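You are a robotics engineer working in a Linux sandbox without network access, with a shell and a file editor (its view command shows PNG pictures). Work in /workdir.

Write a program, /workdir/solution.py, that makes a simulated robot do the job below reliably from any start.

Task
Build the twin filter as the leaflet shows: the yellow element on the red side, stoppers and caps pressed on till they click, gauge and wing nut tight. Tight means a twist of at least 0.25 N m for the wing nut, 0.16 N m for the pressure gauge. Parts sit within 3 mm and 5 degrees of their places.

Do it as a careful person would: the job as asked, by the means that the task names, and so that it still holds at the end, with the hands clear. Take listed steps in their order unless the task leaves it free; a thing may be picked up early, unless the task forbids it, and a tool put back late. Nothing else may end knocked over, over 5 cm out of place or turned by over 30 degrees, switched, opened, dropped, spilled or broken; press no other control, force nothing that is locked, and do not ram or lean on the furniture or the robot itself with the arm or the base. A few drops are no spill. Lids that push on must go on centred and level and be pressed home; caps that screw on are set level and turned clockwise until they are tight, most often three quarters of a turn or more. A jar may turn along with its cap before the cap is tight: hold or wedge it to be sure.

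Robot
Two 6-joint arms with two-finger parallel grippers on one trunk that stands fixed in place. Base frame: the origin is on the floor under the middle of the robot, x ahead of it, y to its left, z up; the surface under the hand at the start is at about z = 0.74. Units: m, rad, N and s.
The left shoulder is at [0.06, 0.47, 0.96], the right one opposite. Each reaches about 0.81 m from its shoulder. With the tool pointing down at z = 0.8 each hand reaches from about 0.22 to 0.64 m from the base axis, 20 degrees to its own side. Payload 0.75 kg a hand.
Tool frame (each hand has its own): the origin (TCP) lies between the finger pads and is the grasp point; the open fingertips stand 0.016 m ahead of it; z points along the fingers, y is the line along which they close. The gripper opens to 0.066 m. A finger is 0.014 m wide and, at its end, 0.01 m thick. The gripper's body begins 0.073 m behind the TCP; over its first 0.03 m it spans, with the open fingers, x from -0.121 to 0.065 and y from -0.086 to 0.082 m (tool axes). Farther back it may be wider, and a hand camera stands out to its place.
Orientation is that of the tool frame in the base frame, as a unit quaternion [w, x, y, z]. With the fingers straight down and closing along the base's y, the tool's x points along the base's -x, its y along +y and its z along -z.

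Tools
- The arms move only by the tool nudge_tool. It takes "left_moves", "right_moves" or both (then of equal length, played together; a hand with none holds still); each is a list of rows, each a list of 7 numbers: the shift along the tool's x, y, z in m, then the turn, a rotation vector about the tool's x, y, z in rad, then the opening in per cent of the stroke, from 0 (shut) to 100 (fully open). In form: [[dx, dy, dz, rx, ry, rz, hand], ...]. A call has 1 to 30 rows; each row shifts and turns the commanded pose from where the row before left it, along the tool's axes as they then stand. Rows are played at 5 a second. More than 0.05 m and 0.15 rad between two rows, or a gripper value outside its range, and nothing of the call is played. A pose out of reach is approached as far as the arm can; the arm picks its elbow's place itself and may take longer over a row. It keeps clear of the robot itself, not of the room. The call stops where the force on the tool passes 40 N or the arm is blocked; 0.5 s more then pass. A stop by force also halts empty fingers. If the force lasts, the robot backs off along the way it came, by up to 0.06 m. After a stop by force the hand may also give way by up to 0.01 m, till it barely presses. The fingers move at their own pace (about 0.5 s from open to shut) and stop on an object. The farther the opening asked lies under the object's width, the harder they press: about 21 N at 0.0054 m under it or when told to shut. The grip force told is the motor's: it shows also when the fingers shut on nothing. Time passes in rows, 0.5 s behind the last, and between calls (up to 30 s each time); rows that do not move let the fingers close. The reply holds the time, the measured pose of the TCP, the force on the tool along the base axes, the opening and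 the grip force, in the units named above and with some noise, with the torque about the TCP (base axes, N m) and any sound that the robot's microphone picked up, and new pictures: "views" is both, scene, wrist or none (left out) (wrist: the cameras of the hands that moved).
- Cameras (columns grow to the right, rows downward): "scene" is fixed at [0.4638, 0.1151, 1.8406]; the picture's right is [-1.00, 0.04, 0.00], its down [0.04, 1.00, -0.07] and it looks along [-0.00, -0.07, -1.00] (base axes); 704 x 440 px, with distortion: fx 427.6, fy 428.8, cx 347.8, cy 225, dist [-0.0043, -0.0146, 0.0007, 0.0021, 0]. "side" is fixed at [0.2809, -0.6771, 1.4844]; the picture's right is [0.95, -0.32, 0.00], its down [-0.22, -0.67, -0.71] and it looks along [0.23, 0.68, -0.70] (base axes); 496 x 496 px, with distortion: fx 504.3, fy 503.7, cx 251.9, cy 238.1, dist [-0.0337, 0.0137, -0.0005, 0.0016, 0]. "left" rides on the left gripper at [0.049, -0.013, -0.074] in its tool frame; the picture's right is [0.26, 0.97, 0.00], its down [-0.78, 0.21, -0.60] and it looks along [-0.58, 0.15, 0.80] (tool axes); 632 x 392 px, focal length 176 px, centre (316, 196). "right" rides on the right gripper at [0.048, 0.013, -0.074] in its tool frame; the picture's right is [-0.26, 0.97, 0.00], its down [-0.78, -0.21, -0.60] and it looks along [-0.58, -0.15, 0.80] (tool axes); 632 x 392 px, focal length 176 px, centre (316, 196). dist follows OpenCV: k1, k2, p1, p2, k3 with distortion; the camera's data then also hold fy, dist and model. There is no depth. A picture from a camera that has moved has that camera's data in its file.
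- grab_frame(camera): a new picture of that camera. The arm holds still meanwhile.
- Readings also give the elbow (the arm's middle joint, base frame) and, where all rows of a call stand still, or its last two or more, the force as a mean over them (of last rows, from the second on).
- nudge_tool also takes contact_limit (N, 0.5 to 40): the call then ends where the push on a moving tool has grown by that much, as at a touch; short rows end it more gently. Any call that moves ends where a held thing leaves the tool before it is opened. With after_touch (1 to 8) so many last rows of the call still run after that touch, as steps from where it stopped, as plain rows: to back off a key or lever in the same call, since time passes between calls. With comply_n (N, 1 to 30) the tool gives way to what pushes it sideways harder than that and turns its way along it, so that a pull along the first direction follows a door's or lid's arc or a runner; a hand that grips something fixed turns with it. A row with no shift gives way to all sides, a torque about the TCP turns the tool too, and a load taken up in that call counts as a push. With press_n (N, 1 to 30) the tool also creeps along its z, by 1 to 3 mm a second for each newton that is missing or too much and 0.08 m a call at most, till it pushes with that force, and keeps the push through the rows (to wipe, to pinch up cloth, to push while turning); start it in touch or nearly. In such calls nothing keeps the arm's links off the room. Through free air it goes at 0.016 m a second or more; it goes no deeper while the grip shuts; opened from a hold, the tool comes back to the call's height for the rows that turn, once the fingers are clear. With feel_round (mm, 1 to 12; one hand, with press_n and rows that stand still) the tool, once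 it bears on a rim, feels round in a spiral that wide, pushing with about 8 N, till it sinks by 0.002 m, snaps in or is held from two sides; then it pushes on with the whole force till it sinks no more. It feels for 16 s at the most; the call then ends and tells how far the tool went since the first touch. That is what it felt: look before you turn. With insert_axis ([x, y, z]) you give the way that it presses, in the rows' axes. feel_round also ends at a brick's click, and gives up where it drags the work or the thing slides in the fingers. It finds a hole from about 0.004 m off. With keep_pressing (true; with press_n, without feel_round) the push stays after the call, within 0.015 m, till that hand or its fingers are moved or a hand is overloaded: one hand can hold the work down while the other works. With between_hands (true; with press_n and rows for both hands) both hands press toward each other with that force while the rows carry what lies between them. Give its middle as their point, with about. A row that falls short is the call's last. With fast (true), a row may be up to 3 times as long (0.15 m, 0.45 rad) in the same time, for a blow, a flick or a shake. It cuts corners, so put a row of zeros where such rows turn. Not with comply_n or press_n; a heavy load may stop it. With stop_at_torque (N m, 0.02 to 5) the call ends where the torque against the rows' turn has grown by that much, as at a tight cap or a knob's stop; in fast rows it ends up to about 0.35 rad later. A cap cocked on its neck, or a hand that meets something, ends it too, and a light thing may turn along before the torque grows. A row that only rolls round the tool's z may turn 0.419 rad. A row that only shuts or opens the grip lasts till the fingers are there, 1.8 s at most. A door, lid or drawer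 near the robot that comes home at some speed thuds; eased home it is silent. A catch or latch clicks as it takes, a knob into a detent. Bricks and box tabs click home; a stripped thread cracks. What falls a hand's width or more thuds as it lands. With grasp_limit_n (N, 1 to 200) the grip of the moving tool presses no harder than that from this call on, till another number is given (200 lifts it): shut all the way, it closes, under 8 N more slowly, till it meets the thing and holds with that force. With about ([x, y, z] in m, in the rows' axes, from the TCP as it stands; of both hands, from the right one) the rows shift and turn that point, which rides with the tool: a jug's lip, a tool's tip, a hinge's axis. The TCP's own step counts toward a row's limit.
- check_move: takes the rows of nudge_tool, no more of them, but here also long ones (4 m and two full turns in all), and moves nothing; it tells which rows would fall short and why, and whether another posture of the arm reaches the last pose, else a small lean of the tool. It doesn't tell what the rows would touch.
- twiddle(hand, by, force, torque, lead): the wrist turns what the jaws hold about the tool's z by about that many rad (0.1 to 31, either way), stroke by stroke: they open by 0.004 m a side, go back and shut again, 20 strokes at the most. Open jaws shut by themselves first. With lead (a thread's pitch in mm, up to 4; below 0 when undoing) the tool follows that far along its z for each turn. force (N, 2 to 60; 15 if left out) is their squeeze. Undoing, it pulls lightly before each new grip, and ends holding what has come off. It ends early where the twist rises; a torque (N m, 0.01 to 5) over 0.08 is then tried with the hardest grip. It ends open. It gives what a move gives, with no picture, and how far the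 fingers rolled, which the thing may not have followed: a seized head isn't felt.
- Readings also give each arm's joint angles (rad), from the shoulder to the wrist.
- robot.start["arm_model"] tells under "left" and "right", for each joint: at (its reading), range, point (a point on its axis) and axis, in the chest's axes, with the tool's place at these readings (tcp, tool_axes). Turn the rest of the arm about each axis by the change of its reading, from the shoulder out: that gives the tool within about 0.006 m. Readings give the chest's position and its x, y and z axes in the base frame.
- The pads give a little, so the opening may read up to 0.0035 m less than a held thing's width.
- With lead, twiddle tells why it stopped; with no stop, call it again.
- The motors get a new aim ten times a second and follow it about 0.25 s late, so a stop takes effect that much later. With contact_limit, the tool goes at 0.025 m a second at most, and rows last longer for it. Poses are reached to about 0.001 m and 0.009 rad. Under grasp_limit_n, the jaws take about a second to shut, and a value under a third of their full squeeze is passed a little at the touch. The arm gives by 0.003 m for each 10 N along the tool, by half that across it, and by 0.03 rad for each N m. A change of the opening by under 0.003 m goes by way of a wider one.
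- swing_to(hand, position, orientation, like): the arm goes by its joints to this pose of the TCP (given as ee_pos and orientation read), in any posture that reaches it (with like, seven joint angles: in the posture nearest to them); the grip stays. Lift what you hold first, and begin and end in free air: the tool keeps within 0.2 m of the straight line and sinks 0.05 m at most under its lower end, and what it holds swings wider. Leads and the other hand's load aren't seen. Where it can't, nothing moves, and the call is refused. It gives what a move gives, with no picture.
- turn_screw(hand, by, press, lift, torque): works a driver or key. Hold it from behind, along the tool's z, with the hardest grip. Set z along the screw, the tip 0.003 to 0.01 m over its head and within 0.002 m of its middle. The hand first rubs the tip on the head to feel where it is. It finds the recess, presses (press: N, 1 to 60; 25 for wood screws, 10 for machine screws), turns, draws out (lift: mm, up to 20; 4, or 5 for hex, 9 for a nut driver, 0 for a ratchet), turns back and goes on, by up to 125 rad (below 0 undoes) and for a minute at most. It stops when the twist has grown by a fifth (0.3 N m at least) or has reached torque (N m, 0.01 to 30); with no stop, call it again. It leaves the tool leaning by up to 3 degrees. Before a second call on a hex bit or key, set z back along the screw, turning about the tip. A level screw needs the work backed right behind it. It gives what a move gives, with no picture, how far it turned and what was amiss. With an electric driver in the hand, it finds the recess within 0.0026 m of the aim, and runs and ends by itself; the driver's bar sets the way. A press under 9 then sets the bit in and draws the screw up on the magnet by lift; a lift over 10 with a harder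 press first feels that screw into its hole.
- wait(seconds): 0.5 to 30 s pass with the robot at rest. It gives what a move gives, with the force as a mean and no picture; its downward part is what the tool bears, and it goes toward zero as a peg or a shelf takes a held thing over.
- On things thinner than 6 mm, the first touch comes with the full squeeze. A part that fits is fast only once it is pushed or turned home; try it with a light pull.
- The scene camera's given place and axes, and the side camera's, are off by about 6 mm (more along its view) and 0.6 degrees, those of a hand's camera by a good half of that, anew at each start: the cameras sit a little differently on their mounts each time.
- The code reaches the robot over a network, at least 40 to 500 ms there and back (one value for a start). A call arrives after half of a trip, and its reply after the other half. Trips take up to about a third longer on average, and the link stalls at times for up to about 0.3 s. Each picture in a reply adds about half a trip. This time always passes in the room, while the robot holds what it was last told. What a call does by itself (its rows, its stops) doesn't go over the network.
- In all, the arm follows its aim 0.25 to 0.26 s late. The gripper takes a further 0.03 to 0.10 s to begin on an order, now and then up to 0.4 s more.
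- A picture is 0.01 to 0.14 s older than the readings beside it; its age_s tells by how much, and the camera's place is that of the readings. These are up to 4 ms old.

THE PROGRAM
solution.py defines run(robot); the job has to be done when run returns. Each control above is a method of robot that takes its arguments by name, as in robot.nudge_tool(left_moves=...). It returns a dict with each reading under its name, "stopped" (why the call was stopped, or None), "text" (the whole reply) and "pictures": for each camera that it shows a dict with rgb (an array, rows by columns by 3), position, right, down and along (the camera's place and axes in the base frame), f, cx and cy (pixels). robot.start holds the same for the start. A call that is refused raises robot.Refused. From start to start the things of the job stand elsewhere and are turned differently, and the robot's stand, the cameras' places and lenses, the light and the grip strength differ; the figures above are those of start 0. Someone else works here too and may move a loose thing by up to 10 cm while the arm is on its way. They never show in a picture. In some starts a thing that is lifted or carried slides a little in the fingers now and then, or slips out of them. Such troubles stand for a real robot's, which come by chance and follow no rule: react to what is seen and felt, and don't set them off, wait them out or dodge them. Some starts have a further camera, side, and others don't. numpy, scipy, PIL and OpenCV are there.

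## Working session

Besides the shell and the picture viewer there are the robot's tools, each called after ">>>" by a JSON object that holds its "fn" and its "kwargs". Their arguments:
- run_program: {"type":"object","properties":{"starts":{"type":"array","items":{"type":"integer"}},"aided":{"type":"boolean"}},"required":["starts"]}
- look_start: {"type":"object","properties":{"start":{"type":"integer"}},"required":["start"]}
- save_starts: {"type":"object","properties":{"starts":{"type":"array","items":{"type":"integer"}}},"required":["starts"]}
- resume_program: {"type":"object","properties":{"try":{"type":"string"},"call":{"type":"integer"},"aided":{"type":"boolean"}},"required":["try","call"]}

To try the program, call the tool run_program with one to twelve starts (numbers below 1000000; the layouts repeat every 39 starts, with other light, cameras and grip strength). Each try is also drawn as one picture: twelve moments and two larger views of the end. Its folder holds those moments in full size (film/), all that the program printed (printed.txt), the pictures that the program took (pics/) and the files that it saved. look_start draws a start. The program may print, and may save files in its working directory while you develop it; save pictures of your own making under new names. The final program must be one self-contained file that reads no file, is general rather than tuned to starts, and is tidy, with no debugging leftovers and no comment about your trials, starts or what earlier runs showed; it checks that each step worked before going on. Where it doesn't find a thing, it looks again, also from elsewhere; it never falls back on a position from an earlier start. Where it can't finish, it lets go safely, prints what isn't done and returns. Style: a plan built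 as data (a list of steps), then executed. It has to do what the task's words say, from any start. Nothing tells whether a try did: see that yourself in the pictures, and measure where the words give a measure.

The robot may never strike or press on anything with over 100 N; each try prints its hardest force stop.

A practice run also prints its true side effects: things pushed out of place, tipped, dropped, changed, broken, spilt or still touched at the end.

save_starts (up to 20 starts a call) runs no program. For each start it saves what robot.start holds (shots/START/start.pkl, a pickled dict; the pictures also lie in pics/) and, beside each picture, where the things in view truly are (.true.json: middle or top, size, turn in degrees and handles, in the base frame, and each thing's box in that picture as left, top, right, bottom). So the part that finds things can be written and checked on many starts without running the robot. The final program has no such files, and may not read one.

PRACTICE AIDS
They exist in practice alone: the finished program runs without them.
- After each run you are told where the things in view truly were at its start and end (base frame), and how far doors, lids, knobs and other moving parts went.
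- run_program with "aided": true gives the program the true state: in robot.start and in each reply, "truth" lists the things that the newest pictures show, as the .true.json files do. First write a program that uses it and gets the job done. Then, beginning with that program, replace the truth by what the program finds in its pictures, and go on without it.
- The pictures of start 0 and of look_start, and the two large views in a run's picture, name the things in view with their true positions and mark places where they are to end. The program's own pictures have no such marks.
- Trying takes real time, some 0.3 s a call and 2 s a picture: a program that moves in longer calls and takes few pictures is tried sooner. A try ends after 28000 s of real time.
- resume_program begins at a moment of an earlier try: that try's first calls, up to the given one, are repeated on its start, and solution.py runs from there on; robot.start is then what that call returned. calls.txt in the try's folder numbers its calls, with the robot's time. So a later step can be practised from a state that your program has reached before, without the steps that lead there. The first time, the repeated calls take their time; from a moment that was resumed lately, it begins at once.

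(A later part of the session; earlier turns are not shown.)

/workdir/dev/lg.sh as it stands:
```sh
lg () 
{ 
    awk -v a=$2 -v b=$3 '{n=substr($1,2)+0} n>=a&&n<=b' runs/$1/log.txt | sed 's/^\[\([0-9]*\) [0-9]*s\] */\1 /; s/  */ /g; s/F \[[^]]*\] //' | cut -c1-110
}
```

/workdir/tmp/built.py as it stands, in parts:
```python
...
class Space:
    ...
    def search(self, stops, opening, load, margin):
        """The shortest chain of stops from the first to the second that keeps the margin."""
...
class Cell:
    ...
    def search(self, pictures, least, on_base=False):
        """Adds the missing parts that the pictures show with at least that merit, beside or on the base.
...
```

```bash
cd /workdir; cat src/ee_finding.py src/d_fitting.py | grep -v '^\s*$'
```

```text
from e_parts import *  #dev
# ---------------------------------------------------------------- finding loose parts
MAT = (125, 150, 128)
PALETTE = {
    "black": [(35, 37, 32), (58, 61, 55), (76, 80, 72), (82, 70, 52)],
    "grey": [(100, 99, 92), (122, 120, 112), (150, 148, 142), (185, 183, 182), (215, 212, 212), (248, 244, 244)],
    "green": [(35, 86, 46), (58, 116, 70), (81, 145, 94), (100, 165, 111), (116, 185, 128)],
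    "red": [(98, 34, 27), (162, 65, 55), (232, 100, 92)],
    "blue": [(25, 40, 85), (45, 70, 135), (55, 70, 166), (100, 142, 225)],
    "yellow": [(75, 58, 17), (112, 85, 25), (160, 125, 42), (205, 175, 85), (246, 224, 115)],
    "wood": [(115, 88, 55), (168, 133, 90), (205, 165, 115), (235, 198, 143)],
    "mat": [(70, 86, 72), (100, 121, 102), MAT, (152, 176, 152)],
}
VOXEL, LAYERS, HALO = 4 * MM, 30, 9 * MM
SPOTS = np.moveaxis(np.mgrid[0.16:0.82:VOXEL, -0.72:0.72:VOXEL, TABLE:TABLE + 1], 0, -1)[:, :, 0]
def gap_to(bodies, points):
    """How far the points are from the nearest of the bodies."""
    flat = np.reshape(points, (-1, 3))
    gaps = [shape.distance(apply(inverse(pose), flat)) for shape, pose in bodies]
    return np.min(gaps + [np.ones(len(flat))], 0).reshape(np.shape(points)[:-1])
def floor_under(bodies, spots):
    """The height of what a part would stand on at each spot of the table: the table, a board or the base."""
    return TABLE + np.max([top * (gap_to(bodies, spots + UP * (top - 3 * MM)) < 0) for top in (BOARD_TOP, BLOCK_TOP)], 0)
def resting(kind, slant, yaw):
    """The part's pose as it lies tilted by slant on the plane z = 0, its middle over the origin."""
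    axes = rot_z(yaw) @ turns(0, slant)
    sink = (kind.shape.points @ axes[2]).min() - 0.7 * MM if slant else 0.0
    return frame((*-(axes @ kind.shape.middle)[:2], -sink), axes)
@lru_cache(None)
def rest_poses(kind):
    """All the ways in which a part may lie, each with its outline from above (x, y, z in voxels and
    direction) and the voxels of a halo round it."""
    shape, entries = kind.shape, []
    step = min(30 * DEG, max(10 * DEG, 0.01 / shape.reach))
    for slant in kind.rests:
        turn = (step if kind.round else math.pi) if slant % 180 == 0 or kind is YOKE else 2 * math.pi
        for yaw in np.arange(0, turn, step):
            pose = resting(kind, slant * DEG, yaw)
            eye = apply(inverse(pose), (1e-3, 0, 0.15 + shape.reach))
            points, tangents = shape.edges(eye)
            seen = np.flatnonzero(~shape.hides(points, eye) & (np.abs(tangents @ pose[2, :3]) < 0.8))
            seen = seen[np.linspace(0, len(seen) - 1, 29).astype(int)]
            outline, along = apply(pose, points[seen]), tangents[seen] @ pose[:3, :3].T
            bins = np.round(np.arctan2(along[:, 0], -along[:, 1]) / math.pi * 8).astype(int) % 8
            halo = outline + 1.3 * HALO * turns(2, np.arange(len(outline)) * 2.4)[:, :, 0]
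            halo = halo[~shape.hides(apply(inverse(pose), halo * (1, 1, 0)), apply(inverse(pose), UP * 3), HALO / 2)]
            entries.append((pose, np.c_[np.round(outline / VOXEL).astype(int), bins], np.round(halo / VOXEL).astype(int)))
    return entries
def pixel_clues(picture, covers):
    """For each pixel: its likeness to each paint, its edge as if that lay level (cosine and sine of
    twice the angle) and a 1; all weighted by how well it shows the table, which the covers hide."""
    coarse = np.moveaxis(np.mgrid[1.5:picture.width:4, 1.5:picture.height:4], 0, -1).swapaxes(0, 1)
    ground, eye = picture.on_level(coarse.reshape(-1, 2), TABLE), picture.pose[:3, 3]
    distance = np.linalg.norm(ground - eye, axis=1)
    weight = (picture.focal[0] * 2.5 * MM / distance).clip(0, 1) ** 2 * ((eye[2] - TABLE) / distance) ** 2
    for shape, pose in picture.screens + covers:
        weight[shape.hides(apply(inverse(pose), ground), apply(inverse(pose), eye), 3 * MM)] = 0
    on_mat = (weight > 0) & (np.abs(ground[:, :2] - (0.45, 0)) < (0.22, 0.6)).all(1)
    colours = picture.rgb[coarse[..., 1].astype(int), coarse[..., 0].astype(int)].reshape(-1, 3)[on_mat].astype(float)
    greener = colours[:, 1] / (colours[:, 0] + 20)
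    balance = (MAT / np.median(colours[greener >= np.median(greener)], 0)).astype(np.float32)
    scale = np.array([0.06, 0.25, 0.25], np.float32)
    tones = (to_tones(cv2.GaussianBlur(picture.rgb, (0, 0), 0.5) * balance) * scale).reshape(-1, 3).T
    fits = np.array([(shades @ tones - (shades ** 2).sum(1)[:, None] / 2).max(0)
                     for shades in (to_tones(shades) * scale for shades in PALETTE.values())])
    shares = np.exp(fits - fits.max(0))
    clues = [cv2.dilate(share, np.ones((3, 3))) for share in (shares / shares.sum(0)).reshape(-1, *picture.rgb.shape[:2])]
    strength, angle = picture.edges()
    rows, columns = np.indices(angle.shape, np.float32)
    cos, sin = np.cos(angle), np.sin(angle)
    planes = np.dstack([cos, sin, ((picture.centre[0] - columns) * cos + (picture.centre[1] - rows) * sin) / picture.focal[0]])
    level = 2 * np.arctan2(planes @ picture.pose[1, :3], planes @ picture.pose[0, :3])
    clues += [3 * cv2.GaussianBlur(strength * wave(level), (0, 0), 1.0) for wave in (np.cos, np.sin)]
    weight = cv2.resize(weight.reshape(coarse.shape[:2]), angle.shape[::-1])
    return [(clue * weight).astype(np.float32) for clue in clues + [1]]
def clue_volumes(pictures, covers, floor):
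    """What the pictures agree on in the voxels over the floor: a volume for each paint and two for edges."""
    steps = np.round((floor - TABLE) / VOXEL).astype(int)
    totals = [np.zeros((LAYERS + steps.max(), *floor.shape), np.float32) for _ in range(len(PALETTE) + 3)]
    for picture in pictures:
        lens = np.vstack([np.c_[np.diag(picture.focal), picture.centre], UP]) @ picture.pose[:3, :3].T
        for clue, volume in zip(pixel_clues(picture, covers), totals):
            for index, layer in enumerate(volume):
                corner = SPOTS[0, 0] + UP * index * VOXEL - picture.pose[:3, 3]
                layer += cv2.warpPerspective(clue, lens @ np.c_[(0, VOXEL, 0), (VOXEL, 0, 0), corner], floor.shape[::-1],
                                             flags=cv2.INTER_NEAREST | cv2.WARP_INVERSE_MAP)
    layers, weight = steps + np.arange(LAYERS)[:, None, None], totals.pop() + 0.15
    return {name: np.take_along_axis(totals.pop(0) / weight, layers, 0) for name in [*PALETTE, "cos", "sin"]}
def table_top(volumes):
    """Which spots lie on the table: those within the outline of the mat."""
    _, labels, stats, _ = cv2.connectedComponentsWithStats((volumes["mat"][0] > 0.6).astype(np.uint8))
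    patches = 1 + np.flatnonzero(stats[1:, cv2.CC_STAT_AREA] > 400)
    hull = cv2.convexHull(np.argwhere(np.isin(labels, patches))[:, ::-1].astype(np.int32))
    return cv2.fillConvexPoly(np.zeros(labels.shape, np.uint8), hull, 1)
def rest_scores(kind, volumes):
    """For each rest pose and each spot, how well the part's edges and paint fit there."""
    rim, (rows, columns) = math.ceil((kind.shape.reach + 2 * HALO) / VOXEL), SPOTS.shape[:2]
    paint = sum(volumes[name] for name in kind.paints.split()).clip(0, 1)
    paint, cos, sin = (np.pad(volume, ((0, 0), (rim, rim), (rim, rim))) for volume in (paint, volumes["cos"], volumes["sin"]))
    def window(volume, x, y, z):
        return volume[min(max(z, 0), LAYERS - 1), rim + x:, rim + y:][:rows, :columns]
    scores = []
    for _, outline, halo in rest_poses(kind):
        edges = sum(window(cos, x, y, z) * math.cos(way * math.pi / 4) + window(sin, x, y, z) * math.sin(way * math.pi / 4)
                    for x, y, z, way in outline) / len(outline)
        colour = (sum(window(paint, *voxel[:3]) for voxel in outline) / len(outline)
                  - 0.5 * sum(window(paint, *voxel) for voxel in halo) / len(halo))
        scores.append(edges.clip(0) * colour.clip(0))
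    return np.sqrt(scores)
def rest_doubt(kind, pose, uneven):
    """How far a part may be from a rest pose; on uneven ground it may lean."""
    yaw = 0.1 if kind.round and math.sin(tilt(pose)) < 0.1 else 8
    return spread((3, 3, 5), (10, 10, yaw)) if uneven else spread((3, 3, 1), (1.5, 1.5, yaw))
def fit_resting(kind, views, poses, uneven):
    """The best fit of a part that lies in about one of these poses; a yoke may also be propped up at one end."""
    shifts, starts = np.c_[np.mgrid[-6:7:2, -6:7:2].reshape(2, -1).T * MM, np.zeros((49, 4))], []
    for pose in poses:
        probes = edge_probes(views, kind.shape, pose, 200)
        if probes:
            scores = rate_twists(probes, pose, shifts, 1)[0]
            starts.append((scores.max(), nudged(pose, shifts[scores.argmax()])))
    starts = [pose for _, pose in sorted(starts, key=lambda start: -start[0])[:3]]
    fits = [refine(views, kind.shape, pose, pose, rest_doubt(kind, pose, False)) for pose in starts]
    if uneven and fits:
        pose = max(fits, key=Fit.merit).pose
        fits.append(locate(views, kind.shape, shifted(pose, UP * 2 * MM), rest_doubt(kind, pose, True), 2))
    if kind is YOKE and fits:
        pose = max(fits, key=Fit.merit).pose
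        doubt = spread((8, 8, 4), (3, 3, 3))
        fits += [locate(views, kind.shape, nudged(pose, np.r_[UP * 9 * MM, pose[:3, 1] * slope * DEG]), doubt, 2)
                 for slope in (-9, 9)]
    return max(fits, key=lambda fit: fit.merit() * (1 + 0.25 * fit.pose[2, 2]), default=None)
def upended(shape, pose):
    """The pose of a body turned end for end in the same place."""
    return pose @ frame(2 * shape.middle * UP, turns(0, math.pi))
def foot_down(views, pose):
    """An element's pose, turned end for end if that puts its black foot where the pictures show it."""
    vote = 0.0
    for view in views:
        for sign, radius, z in ((-1, 12, 0.4), (-1, 16.8, 3), (1, 12, 75), (1, 16.8, 72.6)):
            points = np.array(circle(radius, z)) * MM
            points = apply(pose, points[~ELEMENT_SHAPE.hides(points, apply(inverse(pose), view.pose[:3, 3]))])
            column, row = np.round(view.project(points[view.in_sight(points)])).astype(int).T
            vote += sign * (view.tones[row, column, 0] - 165).sum()
    return pose if vote >= 0 else upended(ELEMENT_SHAPE, pose)
def as_part(kind, views, fit):
    """The part that a fit shows. A yoke on its edge is a kind of its own till it is pushed over."""
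    part = Part(kind, fit.pose, fit.cov + spread(1, 0.3))
    if kind.shape is ELEMENT_SHAPE:
        part.pose = foot_down(views, fit.pose)
    if kind is YOKE and abs(fit.pose[2, 2]) < 0.55:
        axes = fit.pose[:3, :3] @ turns(0, -math.copysign(math.pi / 2, fit.pose[2, 1]))
        part.kind, part.pose = EDGEWISE_YOKE, frame(part.middle - axes @ EDGEWISE_YOKE.shape.middle, axes)
    return part
def overlap(one, other):
    """Whether two parts would have to lie in each other."""
    cores = [0.85 * apply(part.pose, part.kind.shape.points) + 0.15 * part.middle for part in (one, other)]
    return any((gap_to([(part.kind.shape, part.pose)], core) < 0).mean() > 0.08 for part, core in zip((other, one), cores))
def find_parts(pictures, kinds, fixed, covers, allowed):
    """Likely parts of these kinds as (merit, part), the likeliest first, and the spots of the table top.
    fixed are the bodies that parts may lie on; where the covers are in view, nothing is looked for.
    """
    floor, found = floor_under(fixed, SPOTS), []
    volumes = clue_volumes(pictures, covers, floor)
    table = table_top(volumes)
    for kind in kinds:
        scores = rest_scores(kind, volumes)
        best = scores.max(0) * allowed * cv2.dilate(table, np.ones((3, 3)))
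        least = max(0.25, 0.6 * best.max())
        for _ in range(kind.count + 2):
            if best.max() < least:
                break
            spot = SPOTS[np.unravel_index(best.argmax(), best.shape)]
            away = np.linalg.norm(SPOTS - spot, axis=2)
            best[away < max(0.025, 0.8 * kind.shape.reach)] = 0
            near = scores[:, away < 0.014]
            places = np.c_[SPOTS[away < 0.014, :2], floor[away < 0.014]][near.argmax(1)]
            ways = [way for way in np.argsort(-near.max(1))[:8] if near[way].max() > 0.65 * near.max()]
            poses = [shifted(rest_poses(kind)[way][0], places[way]) for way in ways]
            views = [picture.among(fixed + covers, kind.shape, poses[0]) for picture in pictures]
            fit = fit_resting(kind, views, poses, gap_to(fixed, spot + UP * 4 * MM) < kind.shape.reach)
            if fit:
                found.append((fit.score + near.max() / 2, as_part(kind, views, fit)))
    return sorted(found, key=lambda entry: -entry[0]), table > 0
from c_arm import *  #dev
# ---------------------------------------------------------------- pictures and edge fitting
def to_tones(rgb):
    """Brightness and two colour differences, scaled so that like steps count alike."""
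    red, green, blue = np.moveaxis(np.sqrt(np.asarray(rgb, np.float32) + 12) * 16, -1, 0)
    return np.stack([(red + green + blue) / 3, (red - green) * 0.8, (red + green - 2 * blue) * 0.4], -1)
class Picture:
    """One camera picture, made a plain pinhole view, with its edge maps.
    screens are the bodies (shape and pose) that may hide what is looked for.
    """
    BINS = 8
    def __init__(self, data):
        self.rgb = np.ascontiguousarray(data["rgb"])
        self.focal = np.array([data["f"], data.get("fy", data["f"])], float)
        self.centre = np.array([data["cx"], data["cy"]], float) - 0.5
        if "dist" in data:
            matrix = np.array([[self.focal[0], 0, self.centre[0]], [0, self.focal[1], self.centre[1]], [0, 0, 1]])
            self.rgb = cv2.undistort(self.rgb, matrix, np.array(data["dist"], float))
        axes = np.array([data["right"], data["down"], data["along"]], float).T
        self.pose = frame(data["position"], Rotation.from_matrix(axes).as_matrix())
        self.height, self.width = self.rgb.shape[:2]
        self.tones = cv2.GaussianBlur(to_tones(self.rgb), (0, 0), 0.6)
        self.maps, self.screens = {}, []
    def among(self, bodies, shape, pose):
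        """The same picture, screened also by those of the bodies that may hide some of this one."""
        view, eye = copy(self), self.pose[:3, 3]
        way, view.screens = apply(pose, shape.middle) - eye, list(self.screens)
        for other, other_pose in bodies:
            towards = apply(other_pose, other.middle) - eye
            sines = np.clip([shape.reach / norm(way), other.reach / norm(towards)], 0, 1)
            itself = other is shape and norm(way - towards) < 0.6 * shape.reach
            if not itself and math.acos(min(1.0, unit(way) @ unit(towards))) < np.arcsin(sines).sum():
                view.screens.append((other, other_pose))
        return view
    def pixels(self, local):
        """Pixels of points given in the camera's own frame."""
        return local[..., :2] / local[..., 2:].clip(5 * MM) * self.focal + self.centre
    def project(self, points):
        return self.pixels(apply(inverse(self.pose), points))
    def rays(self, pixels):
        flat = (np.asarray(pixels, float) - self.centre) / self.focal
        return np.concatenate([flat, np.ones(flat.shape[:-1] + (1,))], -1) @ self.pose[:3, :3].T
    def on_level(self, pixels, z):
        rays = self.rays(pixels)
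        return self.pose[:3, 3] + rays * (z - self.pose[2, 3]) / rays[..., 2:].clip(None, -1e-3)
    def in_sight(self, points):
        """Which of the points lie in the picture and behind no screen."""
        local = apply(inverse(self.pose), points)
        pixels = self.pixels(local)
        seen = (local[:, 2] > 0.015) & ((pixels > 3) & (pixels < (self.width - 4, self.height - 4))).all(1)
        for shape, pose in self.screens:
            if seen.any():
                back = inverse(pose)
                seen[seen] = ~shape.hides(apply(back, points[seen]), apply(back, self.pose[:3, 3]), 1.0 * MM)
        return seen
    def sample(self, maps, pixels, layers):
        """The maps' values at the pixels, each from its own layer."""
        column = (pixels[..., 0] + 0.5).astype(int).clip(0, self.width - 1)
        row = (pixels[..., 1] + 0.5).astype(int).clip(0, self.height - 1)
        return maps[layers, row, column].astype(np.float32)
    def direction(self, normals):
        return np.round(np.arctan2(normals[:, 1], normals[:, 0]) / math.pi * self.BINS).astype(int) % self.BINS
    def edges(self):
        """For each pixel, how clear an edge it is and the angle of that edge's normal."""
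        if "edges" not in self.maps:
            gx, gy = (cv2.Sobel(self.tones, cv2.CV_32F, *order, scale=1 / 8) for order in ((1, 0), (0, 1)))
            xx, yy, xy = (gx * gx).sum(2), (gy * gy).sum(2), (gx * gy).sum(2)
            power = np.hypot(xx - yy, 2 * xy)
            self.maps["edges"] = power / (power + 0.7 * cv2.blur(power, (7, 7)) + 9), np.arctan2(2 * xy, xx - yy) / 2
        return self.maps["edges"]
    def edge_map(self, slack):
        """For each edge direction, how well an edge within slack pixels agrees with it."""
        if slack not in self.maps:
            strength, angle = self.edges()
            kernel, layers = cv2.getStructuringElement(cv2.MORPH_ELLIPSE, (2 * slack + 1,) * 2), []
            for index in range(self.BINS):
                agreement = np.cos(2 * (angle - index * math.pi / self.BINS)).clip(0)
                wide = cv2.GaussianBlur(cv2.dilate(strength * agreement * agreement ** 2, kernel), (0, 0), 0.6 * slack)
                layers.append(wide - 0.5 * cv2.blur(wide, (25, 25)))
            self.maps[slack] = np.array(layers, np.float16)
        return self.maps[slack]
    def edge_peaks(self, pixels, normals, span):
        """Offsets and weights of the edges that cross each normal within span pixels."""
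        steps = np.arange(-span - 1, span + 1.01, 0.5)
        line = pixels[:, None] + steps[:, None] * normals[:, None]
        across = normals[:, None, ::-1] * (1, -1)
        profile = sum(cv2.remap(self.tones, (line + side * across).astype(np.float32), None, cv2.INTER_LINEAR,
                                borderMode=cv2.BORDER_REPLICATE) for side in (-1, 0, 1)) / 3
        slope = np.linalg.norm(profile[:, 2:] - profile[:, :-2], axis=2)
        before, here, after = slope[:, :-2], slope[:, 1:-1], slope[:, 2:]
        bend = (2 * here - before - after).clip(1e-6)
        offsets = steps[2:-2] + 0.25 * ((after - before) / bend).clip(-1, 1)
        weights = here ** 2 / (here ** 2 + 25 + 0.1 * slope.max(1, keepdims=True) ** 2)
        weights = weights * ((here > before) & (here >= after))
        best = np.argsort(-weights, axis=1)[:, :4]
        return np.take_along_axis(offsets, best, 1), np.take_along_axis(weights, best, 1)
@dataclass
class Fit:
    """A fitted pose, its covariance, the share of edge points found and how many were in view."""
    pose: np.ndarray
    cov: np.ndarray
    score: float
    count: int
    surprise: float = 0.0
    def merit(self):
        return (self.score - 0.3) * math.sqrt(self.count) - 0.03 * self.surprise
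def visible_edges(picture, shape, pose):
    """The shape's edge points (turned, about its origin) in sight, with their pixels and normals."""
    eye = apply(inverse(pose), picture.pose[:3, 3])
    points, tangents = shape.edges(eye)
    keep = np.flatnonzero(~shape.hides(points, eye))
    keep = keep[picture.in_sight(apply(pose, points[keep]))]
    pixels, ahead = picture.project(apply(pose, points[keep] + np.array([0, MM])[:, None, None] * tangents[keep]))
    normals = (ahead - pixels)[:, ::-1] * (1, -1) / np.linalg.norm(ahead - pixels, axis=1, keepdims=True).clip(1e-9)
    return points[keep] @ pose[:3, :3].T, pixels, normals
def pixel_rates(picture, pose, arms):
    """How the pixels of points at arms from the pose's origin move with a twist: (n, 2, 6)."""
    axes = picture.pose[:3, :3]
    local = (arms + pose[:3, 3] - picture.pose[:3, 3]) @ axes
    depth = local[:, 2, None, None]
    shift = (axes.T[:2] - (local[:, :2, None] / depth) * axes.T[2]) / depth * picture.focal[:, None]
    return np.concatenate([shift, np.cross(arms[:, None], shift)], 2)
def refine(pictures, shape, pose, prior, cov, blurs=(2.5, 1.5, 0.9, 0.6)):
    """Pulls the shape's edges onto the pictures' edges, held by a prior pose with covariance."""
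    stiffness = np.linalg.inv(cov)
    firmness, score, count = stiffness, 0.0, 0
    for blur in blurs:
        rows, offsets, weights = [], [], []
        for picture in pictures:
            arms, pixels, normals = visible_edges(picture, shape, pose)
            if len(arms):
                rows.append(np.einsum("ni,nij->nj", normals, pixel_rates(picture, pose, arms)))
                peaks = picture.edge_peaks(pixels, normals, math.ceil(2 * blur + 1))
                offsets.append(peaks[0])
                weights.append(peaks[1])
        if sum(map(len, rows)) < 8:
            return Fit(pose, cov, 0.0, 0)
        rows, offsets, weights = np.vstack(rows), np.vstack(offsets), np.vstack(weights)
        count, twist, pull = len(rows), np.zeros(6), offset(pose, prior)
        trust = min(1.0, math.sqrt(60 / count)) / max(blur, 0.8) ** 2
        for _ in range(4):
            match = weights * np.exp(-0.5 * ((offsets - (rows @ twist)[:, None]) / blur) ** 2)
            share = match / (match.sum(1, keepdims=True) + 0.2)
            firmness = stiffness + trust * (rows.T * share.sum(1)) @ rows
            twist = np.linalg.solve(firmness, trust * rows.T @ (share * offsets).sum(1) + stiffness @ pull)
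        score = float((weights * np.exp(-0.5 * (offsets - (rows @ twist)[:, None]) ** 2 / 0.8)).max(1).mean())
        pose = nudged(pose, twist)
    error = offset(prior, pose)
    return Fit(pose, np.linalg.inv(firmness), score, count, float(error @ stiffness @ error))
def edge_probes(pictures, shape, pose, most):
    """Up to most of the shape's edge points in sight, by picture: (picture, points, edge directions)."""
    seen = [(picture, *visible_edges(picture, shape, pose)) for picture in pictures]
    share, probes = min(1.0, most / max(1, sum(len(entry[1]) for entry in seen))), []
    for picture, arms, _, normals in seen:
        chosen = np.linspace(0, len(arms) - 1, round(share * len(arms))).astype(int)
        if len(chosen):
            probes.append((picture, arms[chosen], picture.direction(normals[chosen])))
    return probes
def rate_twists(probes, pose, twists, slack):
    """How well the probes meet edges after each twist of the pose, and their pixels then."""
    turnings = Rotation.from_rotvec(twists[:, 3:]).as_matrix().transpose(0, 2, 1)
    values, pixels = [], []
    for picture, arms, bins in probes:
        axes, origins = picture.pose[:3, :3], pose[:3, 3] + twists[:, :3] - picture.pose[:3, 3]
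        pixels.append(picture.pixels(arms @ (turnings @ axes) + (origins @ axes)[:, None]))
        values.append(picture.sample(picture.edge_map(slack), pixels[-1], bins))
    return np.hstack(values).mean(1), np.hstack(pixels)
def likely_poses(pictures, shape, prior, cov, keep, tries):
    """Tries many poses around the prior against the edge maps; gives the best that differ."""
    probes = edge_probes(pictures, shape, prior, 160)
    if sum(len(arms) for _, arms, _ in probes) < 8:
        return [prior]
    rng, root = np.random.default_rng(0), np.linalg.cholesky(cov)
    def rate(draws, slack):
        scores, pixels = rate_twists(probes, prior, draws @ root.T, slack)
        return scores - 0.003 * (draws ** 2).sum(1), pixels
    rates = np.vstack([pixel_rates(picture, prior, arms) for picture, arms, _ in probes]) @ root
    gains, ways = np.linalg.eigh(np.einsum("nij,nik->jk", rates, rates) / len(rates))
    draws = np.vstack([np.zeros(6), rng.normal(size=(tries, 6))])
    for slack, jitter in ((3, 2.5), (3, 1.5), (1, 0.8)):
        best = draws[np.argsort(-rate(draws, slack)[0])[:min(40, tries // 20)]]
        steps = np.minimum(0.5, jitter / np.sqrt(gains.clip(1e-9))) / 1.5
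        draws = np.vstack([best, np.repeat(best, 12, 0) + (rng.normal(size=(len(best) * 12, 6)) * steps) @ ways.T])
    scores, pixels = rate(draws, 1)
    found = []
    for index in np.argsort(-scores)[:200]:
        if all(np.abs(pixels[index] - pixels[other]).mean() > 1.5 for other in found):
            found.append(index)
            if len(found) == keep:
                break
    return [nudged(prior, root @ draws[index]) for index in found]
def locate(pictures, shape, prior, cov, keep=3, tries=1500):
    """The best fit of the shape near the prior pose."""
    starts = likely_poses(pictures, shape, prior, cov, keep, tries)
    return max((refine(pictures, shape, start, prior, cov) for start in starts), key=Fit.merit)
def track(pictures, shape, pose, close, wide):
    """The fit close to the pose, or one from the wider prior where that is clearly better."""
    near, far = locate(pictures, shape, pose, close, 2, 500), locate(pictures, shape, pose, wide)
    return (far, True) if far.score > near.score + 0.08 else (near, False)
def scan(picture, shape, area, yaws=(-math.pi, math.pi), keep=6):
    """Finds a large upright thing on the table anywhere in the area (x0, x1, y0, y1)."""
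    spots = np.mgrid[area[0]:area[1]:0.012, area[2]:area[3]:0.012, TABLE:TABLE + 1].reshape(3, -1).T
    edges, axes, best = picture.edge_map(3), picture.pose[:3, :3], []
    local = ((spots - picture.pose[:3, 3]) @ axes).astype(np.float32)
    for yaw in np.arange(*yaws, 0.012 / shape.reach):
        arms, _, normals = visible_edges(picture, shape, frame(spots.mean(0), rot_z(yaw)))
        chosen = np.linspace(0, len(arms) - 1, min(len(arms), 90)).astype(int)
        pixels = picture.pixels(local[:, None] + (arms[chosen] @ axes).astype(np.float32))
        scores = picture.sample(edges, pixels, picture.direction(normals[chosen])).mean(1)
        best += [(scores[index], frame(spots[index], rot_z(yaw))) for index in np.argsort(-scores)[:2]]
    poses = []
    for _, pose in sorted(best, key=lambda entry: -entry[0]):
        apart = [offset(pose, other) for other in poses]
        if len(poses) < keep and all(norm(twist[:3]) + shape.reach * norm(twist[3:]) > 0.03 for twist in apart):
            poses.append(pose)
    fits = [locate([picture], shape, pose, spread((8, 8, 10), (0.6, 0.6, 3)), keep=2, tries=500) for pose in poses]
    return max(fits, key=Fit.merit)
```

```bash
cd /workdir/dev; python pics.py 018_start45 82 84 92 100 115 138
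```

```text
ok
```

View /workdir/tmp/c.png

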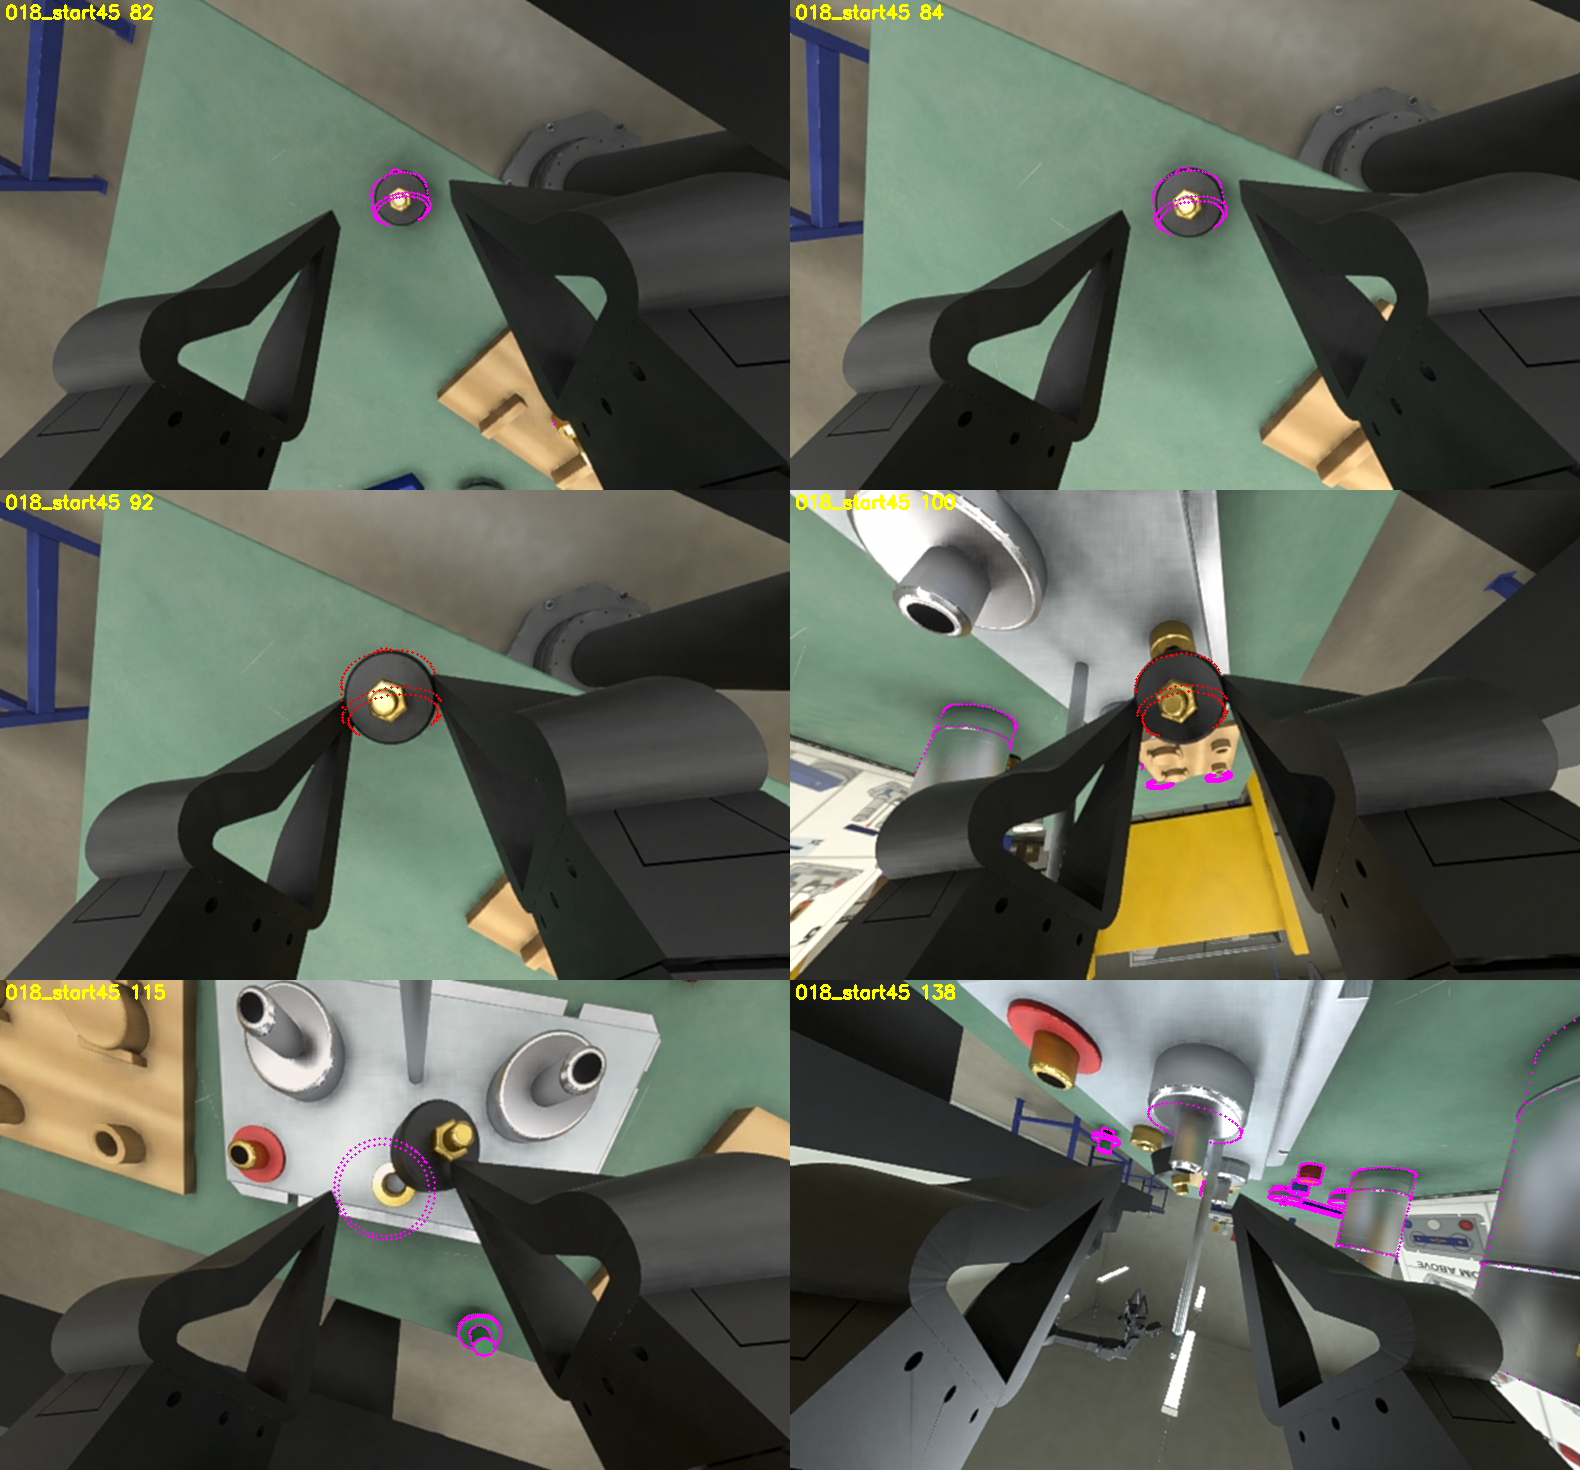

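```bash
cd /workdir; cat > tmp/sights.py <<'E'
import glob,re,collections,numpy as np
S=collections.defaultdict(list);H=collections.defaultdict(list)
for f in sorted(glob.glob('runs/01[368]_*/log.txt')):
    kind=None
    for l in open(f):
        if m:=re.search(r'MOVE .*\| (?:left|right) (.*) cost',l): kind=m[1]
        elif m:=re.search(r' sight (\S+) (\d+)',l): S[kind].append((float(m[1]),f[5:-8],l.split()[0]))
        elif m:=re.search(r' held (\d\S+) (\d+)',l): H[kind].append((float(m[1]),f[5:-8],l.split()[0]))
for T in (S,H):
  for k,v in T.items():
    s=np.array([x[0] for x in v]);print(k,len(s),np.percentile(s,[0,2,5,10,25,50,90]).round(2))
  print()
E
python tmp/sights.py
```

```text
pressure gauge 83 [0.01 0.47 0.52 0.55 0.63 0.72 0.83]
red port cap 70 [0.39 0.5  0.62 0.76 0.78 0.82 0.84]
blue port cap 55 [0.02 0.61 0.68 0.75 0.78 0.8  0.83]
seal ring 141 [0.01 0.46 0.66 0.7  0.73 0.76 0.79]
yellow filter element 52 [0.7  0.7  0.71 0.72 0.74 0.76 0.79]
white filter element 77 [0.02 0.6  0.63 0.65 0.69 0.73 0.8 ]
green stopper 109 [0.01 0.49 0.51 0.55 0.59 0.65 0.71]
polished tube 140 [0.4  0.44 0.45 0.48 0.51 0.54 0.62]
tube lid 99 [0.04 0.54 0.56 0.61 0.64 0.66 0.69]
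blue yoke 71 [0.2  0.65 0.68 0.71 0.76 0.79 0.83]
wing nut 54 [0.63 0.64 0.64 0.65 0.67 0.72 0.76]

pressure gauge 140 [0.42 0.44 0.71 0.72 0.76 0.79 0.84]
red port cap 150 [0.58 0.61 0.62 0.63 0.68 0.72 0.78]
blue port cap 152 [0.45 0.53 0.56 0.6  0.66 0.71 0.76]
seal ring 702 [0.36 0.44 0.49 0.58 0.62 0.66 0.73]
yellow filter element 165 [0.64 0.65 0.66 0.67 0.69 0.71 0.77]
white filter element 610 [0.53 0.59 0.62 0.64 0.66 0.7  0.74]
green stopper 276 [0.49 0.54 0.57 0.58 0.62 0.67 0.72]
polished tube 494 [0.46 0.51 0.53 0.56 0.59 0.63 0.68]
tube lid 234 [0.5  0.59 0.6  0.61 0.63 0.66 0.71]
blue yoke 228 [0.59 0.68 0.7  0.74 0.77 0.8  0.82]
wing nut 105 [0.62 0.63 0.65 0.66 0.7  0.71 0.73]
```

```bash
cd /workdir; for s in 107 78 50 42; do echo == $s; grep -E "MOVE|TROUBLE|TEXT" runs/018_start$s/log.txt | grep -B1 -E "TROUBLE|TEXT" | grep -v -E "^--|heard: a (click|snap)" | cut -c1-150 | sed 's/  */ /g' | awk '!s[$3 $4 $5 $6 $7 $8 $9 $10]++' | head -24; done
```

```text
== 107
[355 766s] MOVE press the red cap on the red port | right red port cap cost 4.2 cpu 75
[399 836s] TEXT ['heard: snap']
[405 851s] MOVE press the blue cap on the blue port | right blue port cap cost 1.4 cpu 82
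[445 918s] MOVE lay a seal ring on the red side | left seal ring cost 1.3 cpu 87
[455 935s] TEXT ['stopped in row 1 (left hand): the force on the tool passed its limit at 40 N (the readings are from after the stop); the commanded p
[456 937s] TROUBLE the left arm was stopped: stopped in row 1 (left hand): the force on the tool passed its limit at 40 N (the readings are from after
[658 1344s] MOVE press a stopper into the yellow element | left green stopper cost 0.7 cpu 123
[686 1396s] MOVE press a stopper into the white element | right green stopper cost 0.5 cpu 128
[934 1829s] MOVE screw on the wing nut | right wing nut cost 4.7 cpu 175
[945 1848s] TEXT ['stopped in row 4 (right hand): the held thing left the tool; the commanded pose is now the measured one']
[945 1848s] TROUBLE the right arm was stopped: stopped in row 4 (right hand): the held thing left the tool; the commanded pose is now the measured one
[965 1899s] MOVE screw on the wing nut | None None cost inf cpu 191
[965 1899s] TROUBLE no hand can get at the wing nut
 cell.robot.say('TROUBLE', trouble) #dev
== 78
[316 665s] MOVE press the red cap on the red port | left red port cap cost 4.0 cpu 62
[345 719s] TEXT ['heard: snap']
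[350 730s] MOVE press the blue cap on the blue port | right blue port cap cost 2.4 cpu 66
[468 946s] MOVE lay a seal ring on the blue side | left seal ring cost 1.7 cpu 85
[483 978s] TEXT ['stopped in row 1 (left hand): the held thing left the tool; the commanded pose is now the measured one']
[483 978s] TROUBLE the left arm was stopped: stopped in row 1 (left hand): the held thing left the tool; the commanded pose is now the measured one
[505 1048s] TROUBLE no hand can get at the seal ring
[774 1814s] MOVE press a stopper into the yellow element | left green stopper cost 0.7 cpu 213
[804 1870s] MOVE press a stopper into the white element | left green stopper cost 1.6 cpu 218
== 50
[267 569s] MOVE press the red cap on the red port | right red port cap cost 2.9 cpu 56
[302 625s] TEXT ['heard: snap']
[308 640s] MOVE press the blue cap on the blue port | left blue port cap cost 1.5 cpu 61
[386 786s] MOVE lay a seal ring on the blue side | left seal ring cost 6.1 cpu 71
[453 895s] TROUBLE the left arm cannot reach that far
[469 931s] TROUBLE the seal ring is not where it was
[678 1339s] MOVE press a stopper into the yellow element | left green stopper cost 0.6 cpu 135
[708 1390s] MOVE press a stopper into the white element | left green stopper cost 1.1 cpu 140
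[951 1805s] MOVE screw on the wing nut | right wing nut cost 2.6 cpu 182
[1294 2402s] TEXT ['right hand out of reach, approached as far as the arm can: row 1 (row 1: the arm is stretched; short by 0.024 m and 0.035 rad)']
[1300 2415s] TROUBLE the jaws did not close on the wing nut
[1301 2417s] TEXT ['stopped in row 7 (right hand): the held thing left the tool; the commanded pose is now the measured one']
[1301 2417s] TROUBLE back the right arm was stopped: stopped in row 7 (right hand): the held thing left the tool; the commanded pose is now the measur
== 42
[307 602s] MOVE press the red cap on the red port | right red port cap cost 1.5 cpu 57
[332 642s] TEXT ['heard: snap']
[338 656s] MOVE press the blue cap on the blue port | right blue port cap cost 2.5 cpu 61
[577 1094s] MOVE press a stopper into the yellow element | left green stopper cost 1.1 cpu 106
[608 1148s] MOVE press a stopper into the white element | right green stopper cost 0.5 cpu 112
[810 1472s] MOVE lay the yoke over the rod and the lids | right blue yoke cost 1.5 cpu 148
[822 1493s] TEXT ['stopped in row 9 (right hand): the held thing left the tool; the commanded pose is now the measured one']
[822 1493s] TROUBLE the right arm was stopped: stopped in row 9 (right hand): the held thing left the tool; the commanded pose is now the measured one
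[888 1635s] MOVE screw on the wing nut | right wing nut cost 3.1 cpu 167
[1287 2302s] TROUBLE the right arm cannot reach that far
```

```bash
cd /workdir; source dev/lg.sh; lg 018_start107 445 460; echo; lg 018_start107 934 966; echo; lg 018_start78 468 506 | tail -22; grep -E "MOVE|found|weak|STOCK|TROUB" runs/018_start78/log.txt | awk '{n=substr($1,2)+0} n>505&&n<720' | cut -c1-130 | sed 's/  */ /g' | tail -22
```

```text
445 MOVE lay a seal ring on the red side | left seal ring cost 1.3 cpu 87
445 grasp 0 lean -10 az 12 cost 1.3
447 sight 0.78 251 sur 1 False [ 0.2 1.5 -0.2 -0.2 -0.3 -0. ]
447 grasp 0 lean -10 az 12 cost 1.8
449 sight 0.76 240 sur 1 False [-0. 0.1 0.4 -0.4 -0.5 -0. ]
449 grasp 0 lean -10 az 12 cost 1.3
454 at grasp 3 [-0.1 2. 0.8 0.2 0.2 0.3] 
455 TEXT ['stopped in row 1 (left hand): the force on the tool passed its limit at 40 N (the readings are from
456 TROUBLE the left arm was stopped: stopped in row 1 (left hand): the force on the tool passed its limit at 
459 scene base 0.71 [ 0.6 -0.2 0.2 0. 0. -0. ]

934 MOVE screw on the wing nut | right wing nut cost 4.7 cpu 175
934 grasp 0 lean 50 az 1 cost 4.7
936 sight 0.68 146 sur 4 False [-0.8 -0.1 0.1 1. 0.5 -1.4]
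936 grasp 0 lean 50 az 1 cost 4.8
938 sight 0.65 143 sur 1 False [-0.1 0.4 0.3 0.4 0.5 -0.4]
938 grasp 0 lean 50 az 1 cost 4.8
941 at grasp 0 [-0.5 -0.1 3.7 0.2 -1.2 0.7] STRAINED
944 gripped 46.2 force 33.1
945 TEXT ['stopped in row 4 (right hand): the held thing left the tool; the commanded pose is now the measured
945 TROUBLE the right arm was stopped: stopped in row 4 (right hand): the held thing left the tool; the comman
950 scene base 0.75 [ 0.3 -0.7 0.2 0. 0. -0.1]
965 found wing nut 0.88 [ 329. -392. 747.] tilt 110 
965 STOCK missing []
965 MOVE screw on the wing nut | None None cost inf cpu 191
965 TROUBLE no hand can get at the wing nut
966 scene base 0.75 [ 0. 0. 0.2 0. 0. -0. ]

468 MOVE lay a seal ring on the blue side | left seal ring cost 1.7 cpu 85
468 grasp 0 lean -10 az 19 cost 1.7
470 sight 0.74 251 sur 1 False [ 0.9 0.2 0.6 -0.2 -0.3 -0. ]
470 grasp 0 lean -10 az 19 cost 1.5
472 sight 0.72 248 sur 0 False [-0.5 0.5 0.2 -0.2 -0.1 -0. ]
472 grasp 0 lean -10 az 19 cost 1.5
477 at grasp 1.5 [ 0.3 -0.2 0.3 -0.1 -0.1 -0. ] 
479 gripped 52.1 force 32.9
481 held 0.71 234 False [ 1.5 -0. -0.1 -0.1 -0.2 -0. ] op 52.4
483 TEXT ['stopped in row 1 (left hand): the held thing left the tool; the commanded pose is now the measured 
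483 TROUBLE the left arm was stopped: stopped in row 1 (left hand): the held thing left the tool; the commande
488 scene base 0.74 [ 0.4 -0.2 -0. 0. 0. -0.1]
505 found seal ring 0.70 [ 471. -126. 749.] tilt 1 
505 STOCK missing []
505 MOVE lay a seal ring on the blue side | None None cost inf cpu 111
505 TROUBLE no hand can get at the seal ring
506 scene base 0.74 [-0. -0. -0. 0. 0. 0.]
[557 1224s] MOVE lay a seal ring on the blue side | None None cost inf cpu 130
[557 1224s] TROUBLE no hand can get at the seal ring
[574 1283s] STOCK missing []
[574 1283s] MOVE lay a seal ring on the blue side | None None cost inf cpu 137
[574 1283s] TROUBLE no hand can get at the seal ring
[593 1342s] STOCK missing []
[593 1342s] MOVE lay a seal ring on the blue side | None None cost inf cpu 144
[593 1342s] TROUBLE no hand can get at the seal ring
[609 1388s] STOCK missing []
[609 1388s] MOVE lay a seal ring on the blue side | None None cost inf cpu 151
[609 1388s] TROUBLE no hand can get at the seal ring
[628 1454s] STOCK missing []
[628 1454s] MOVE lay a seal ring on the blue side | None None cost inf cpu 159
[628 1454s] TROUBLE no hand can get at the seal ring
[647 1524s] STOCK missing []
[647 1524s] MOVE lay a seal ring on the blue side | None None cost inf cpu 167
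[647 1524s] TROUBLE no hand can get at the seal ring
[665 1582s] weak seal ring 0.27 270/304 None 
[665 1582s] found seal ring 0.89 [534. 127. 759.] tilt 42 
[665 1582s] STOCK missing []
[665 1582s] MOVE lay a seal ring on the blue side | left seal ring cost 2.2 cpu 196
[712 1701s] MOVE set the yellow element on the red side | left yellow filter element cost 0.5 cpu 203
```

```bash
cd /workdir/dev; python pics.py 018_start107 449 936 938 964 018_start78 504 480
```

```text
ok
```

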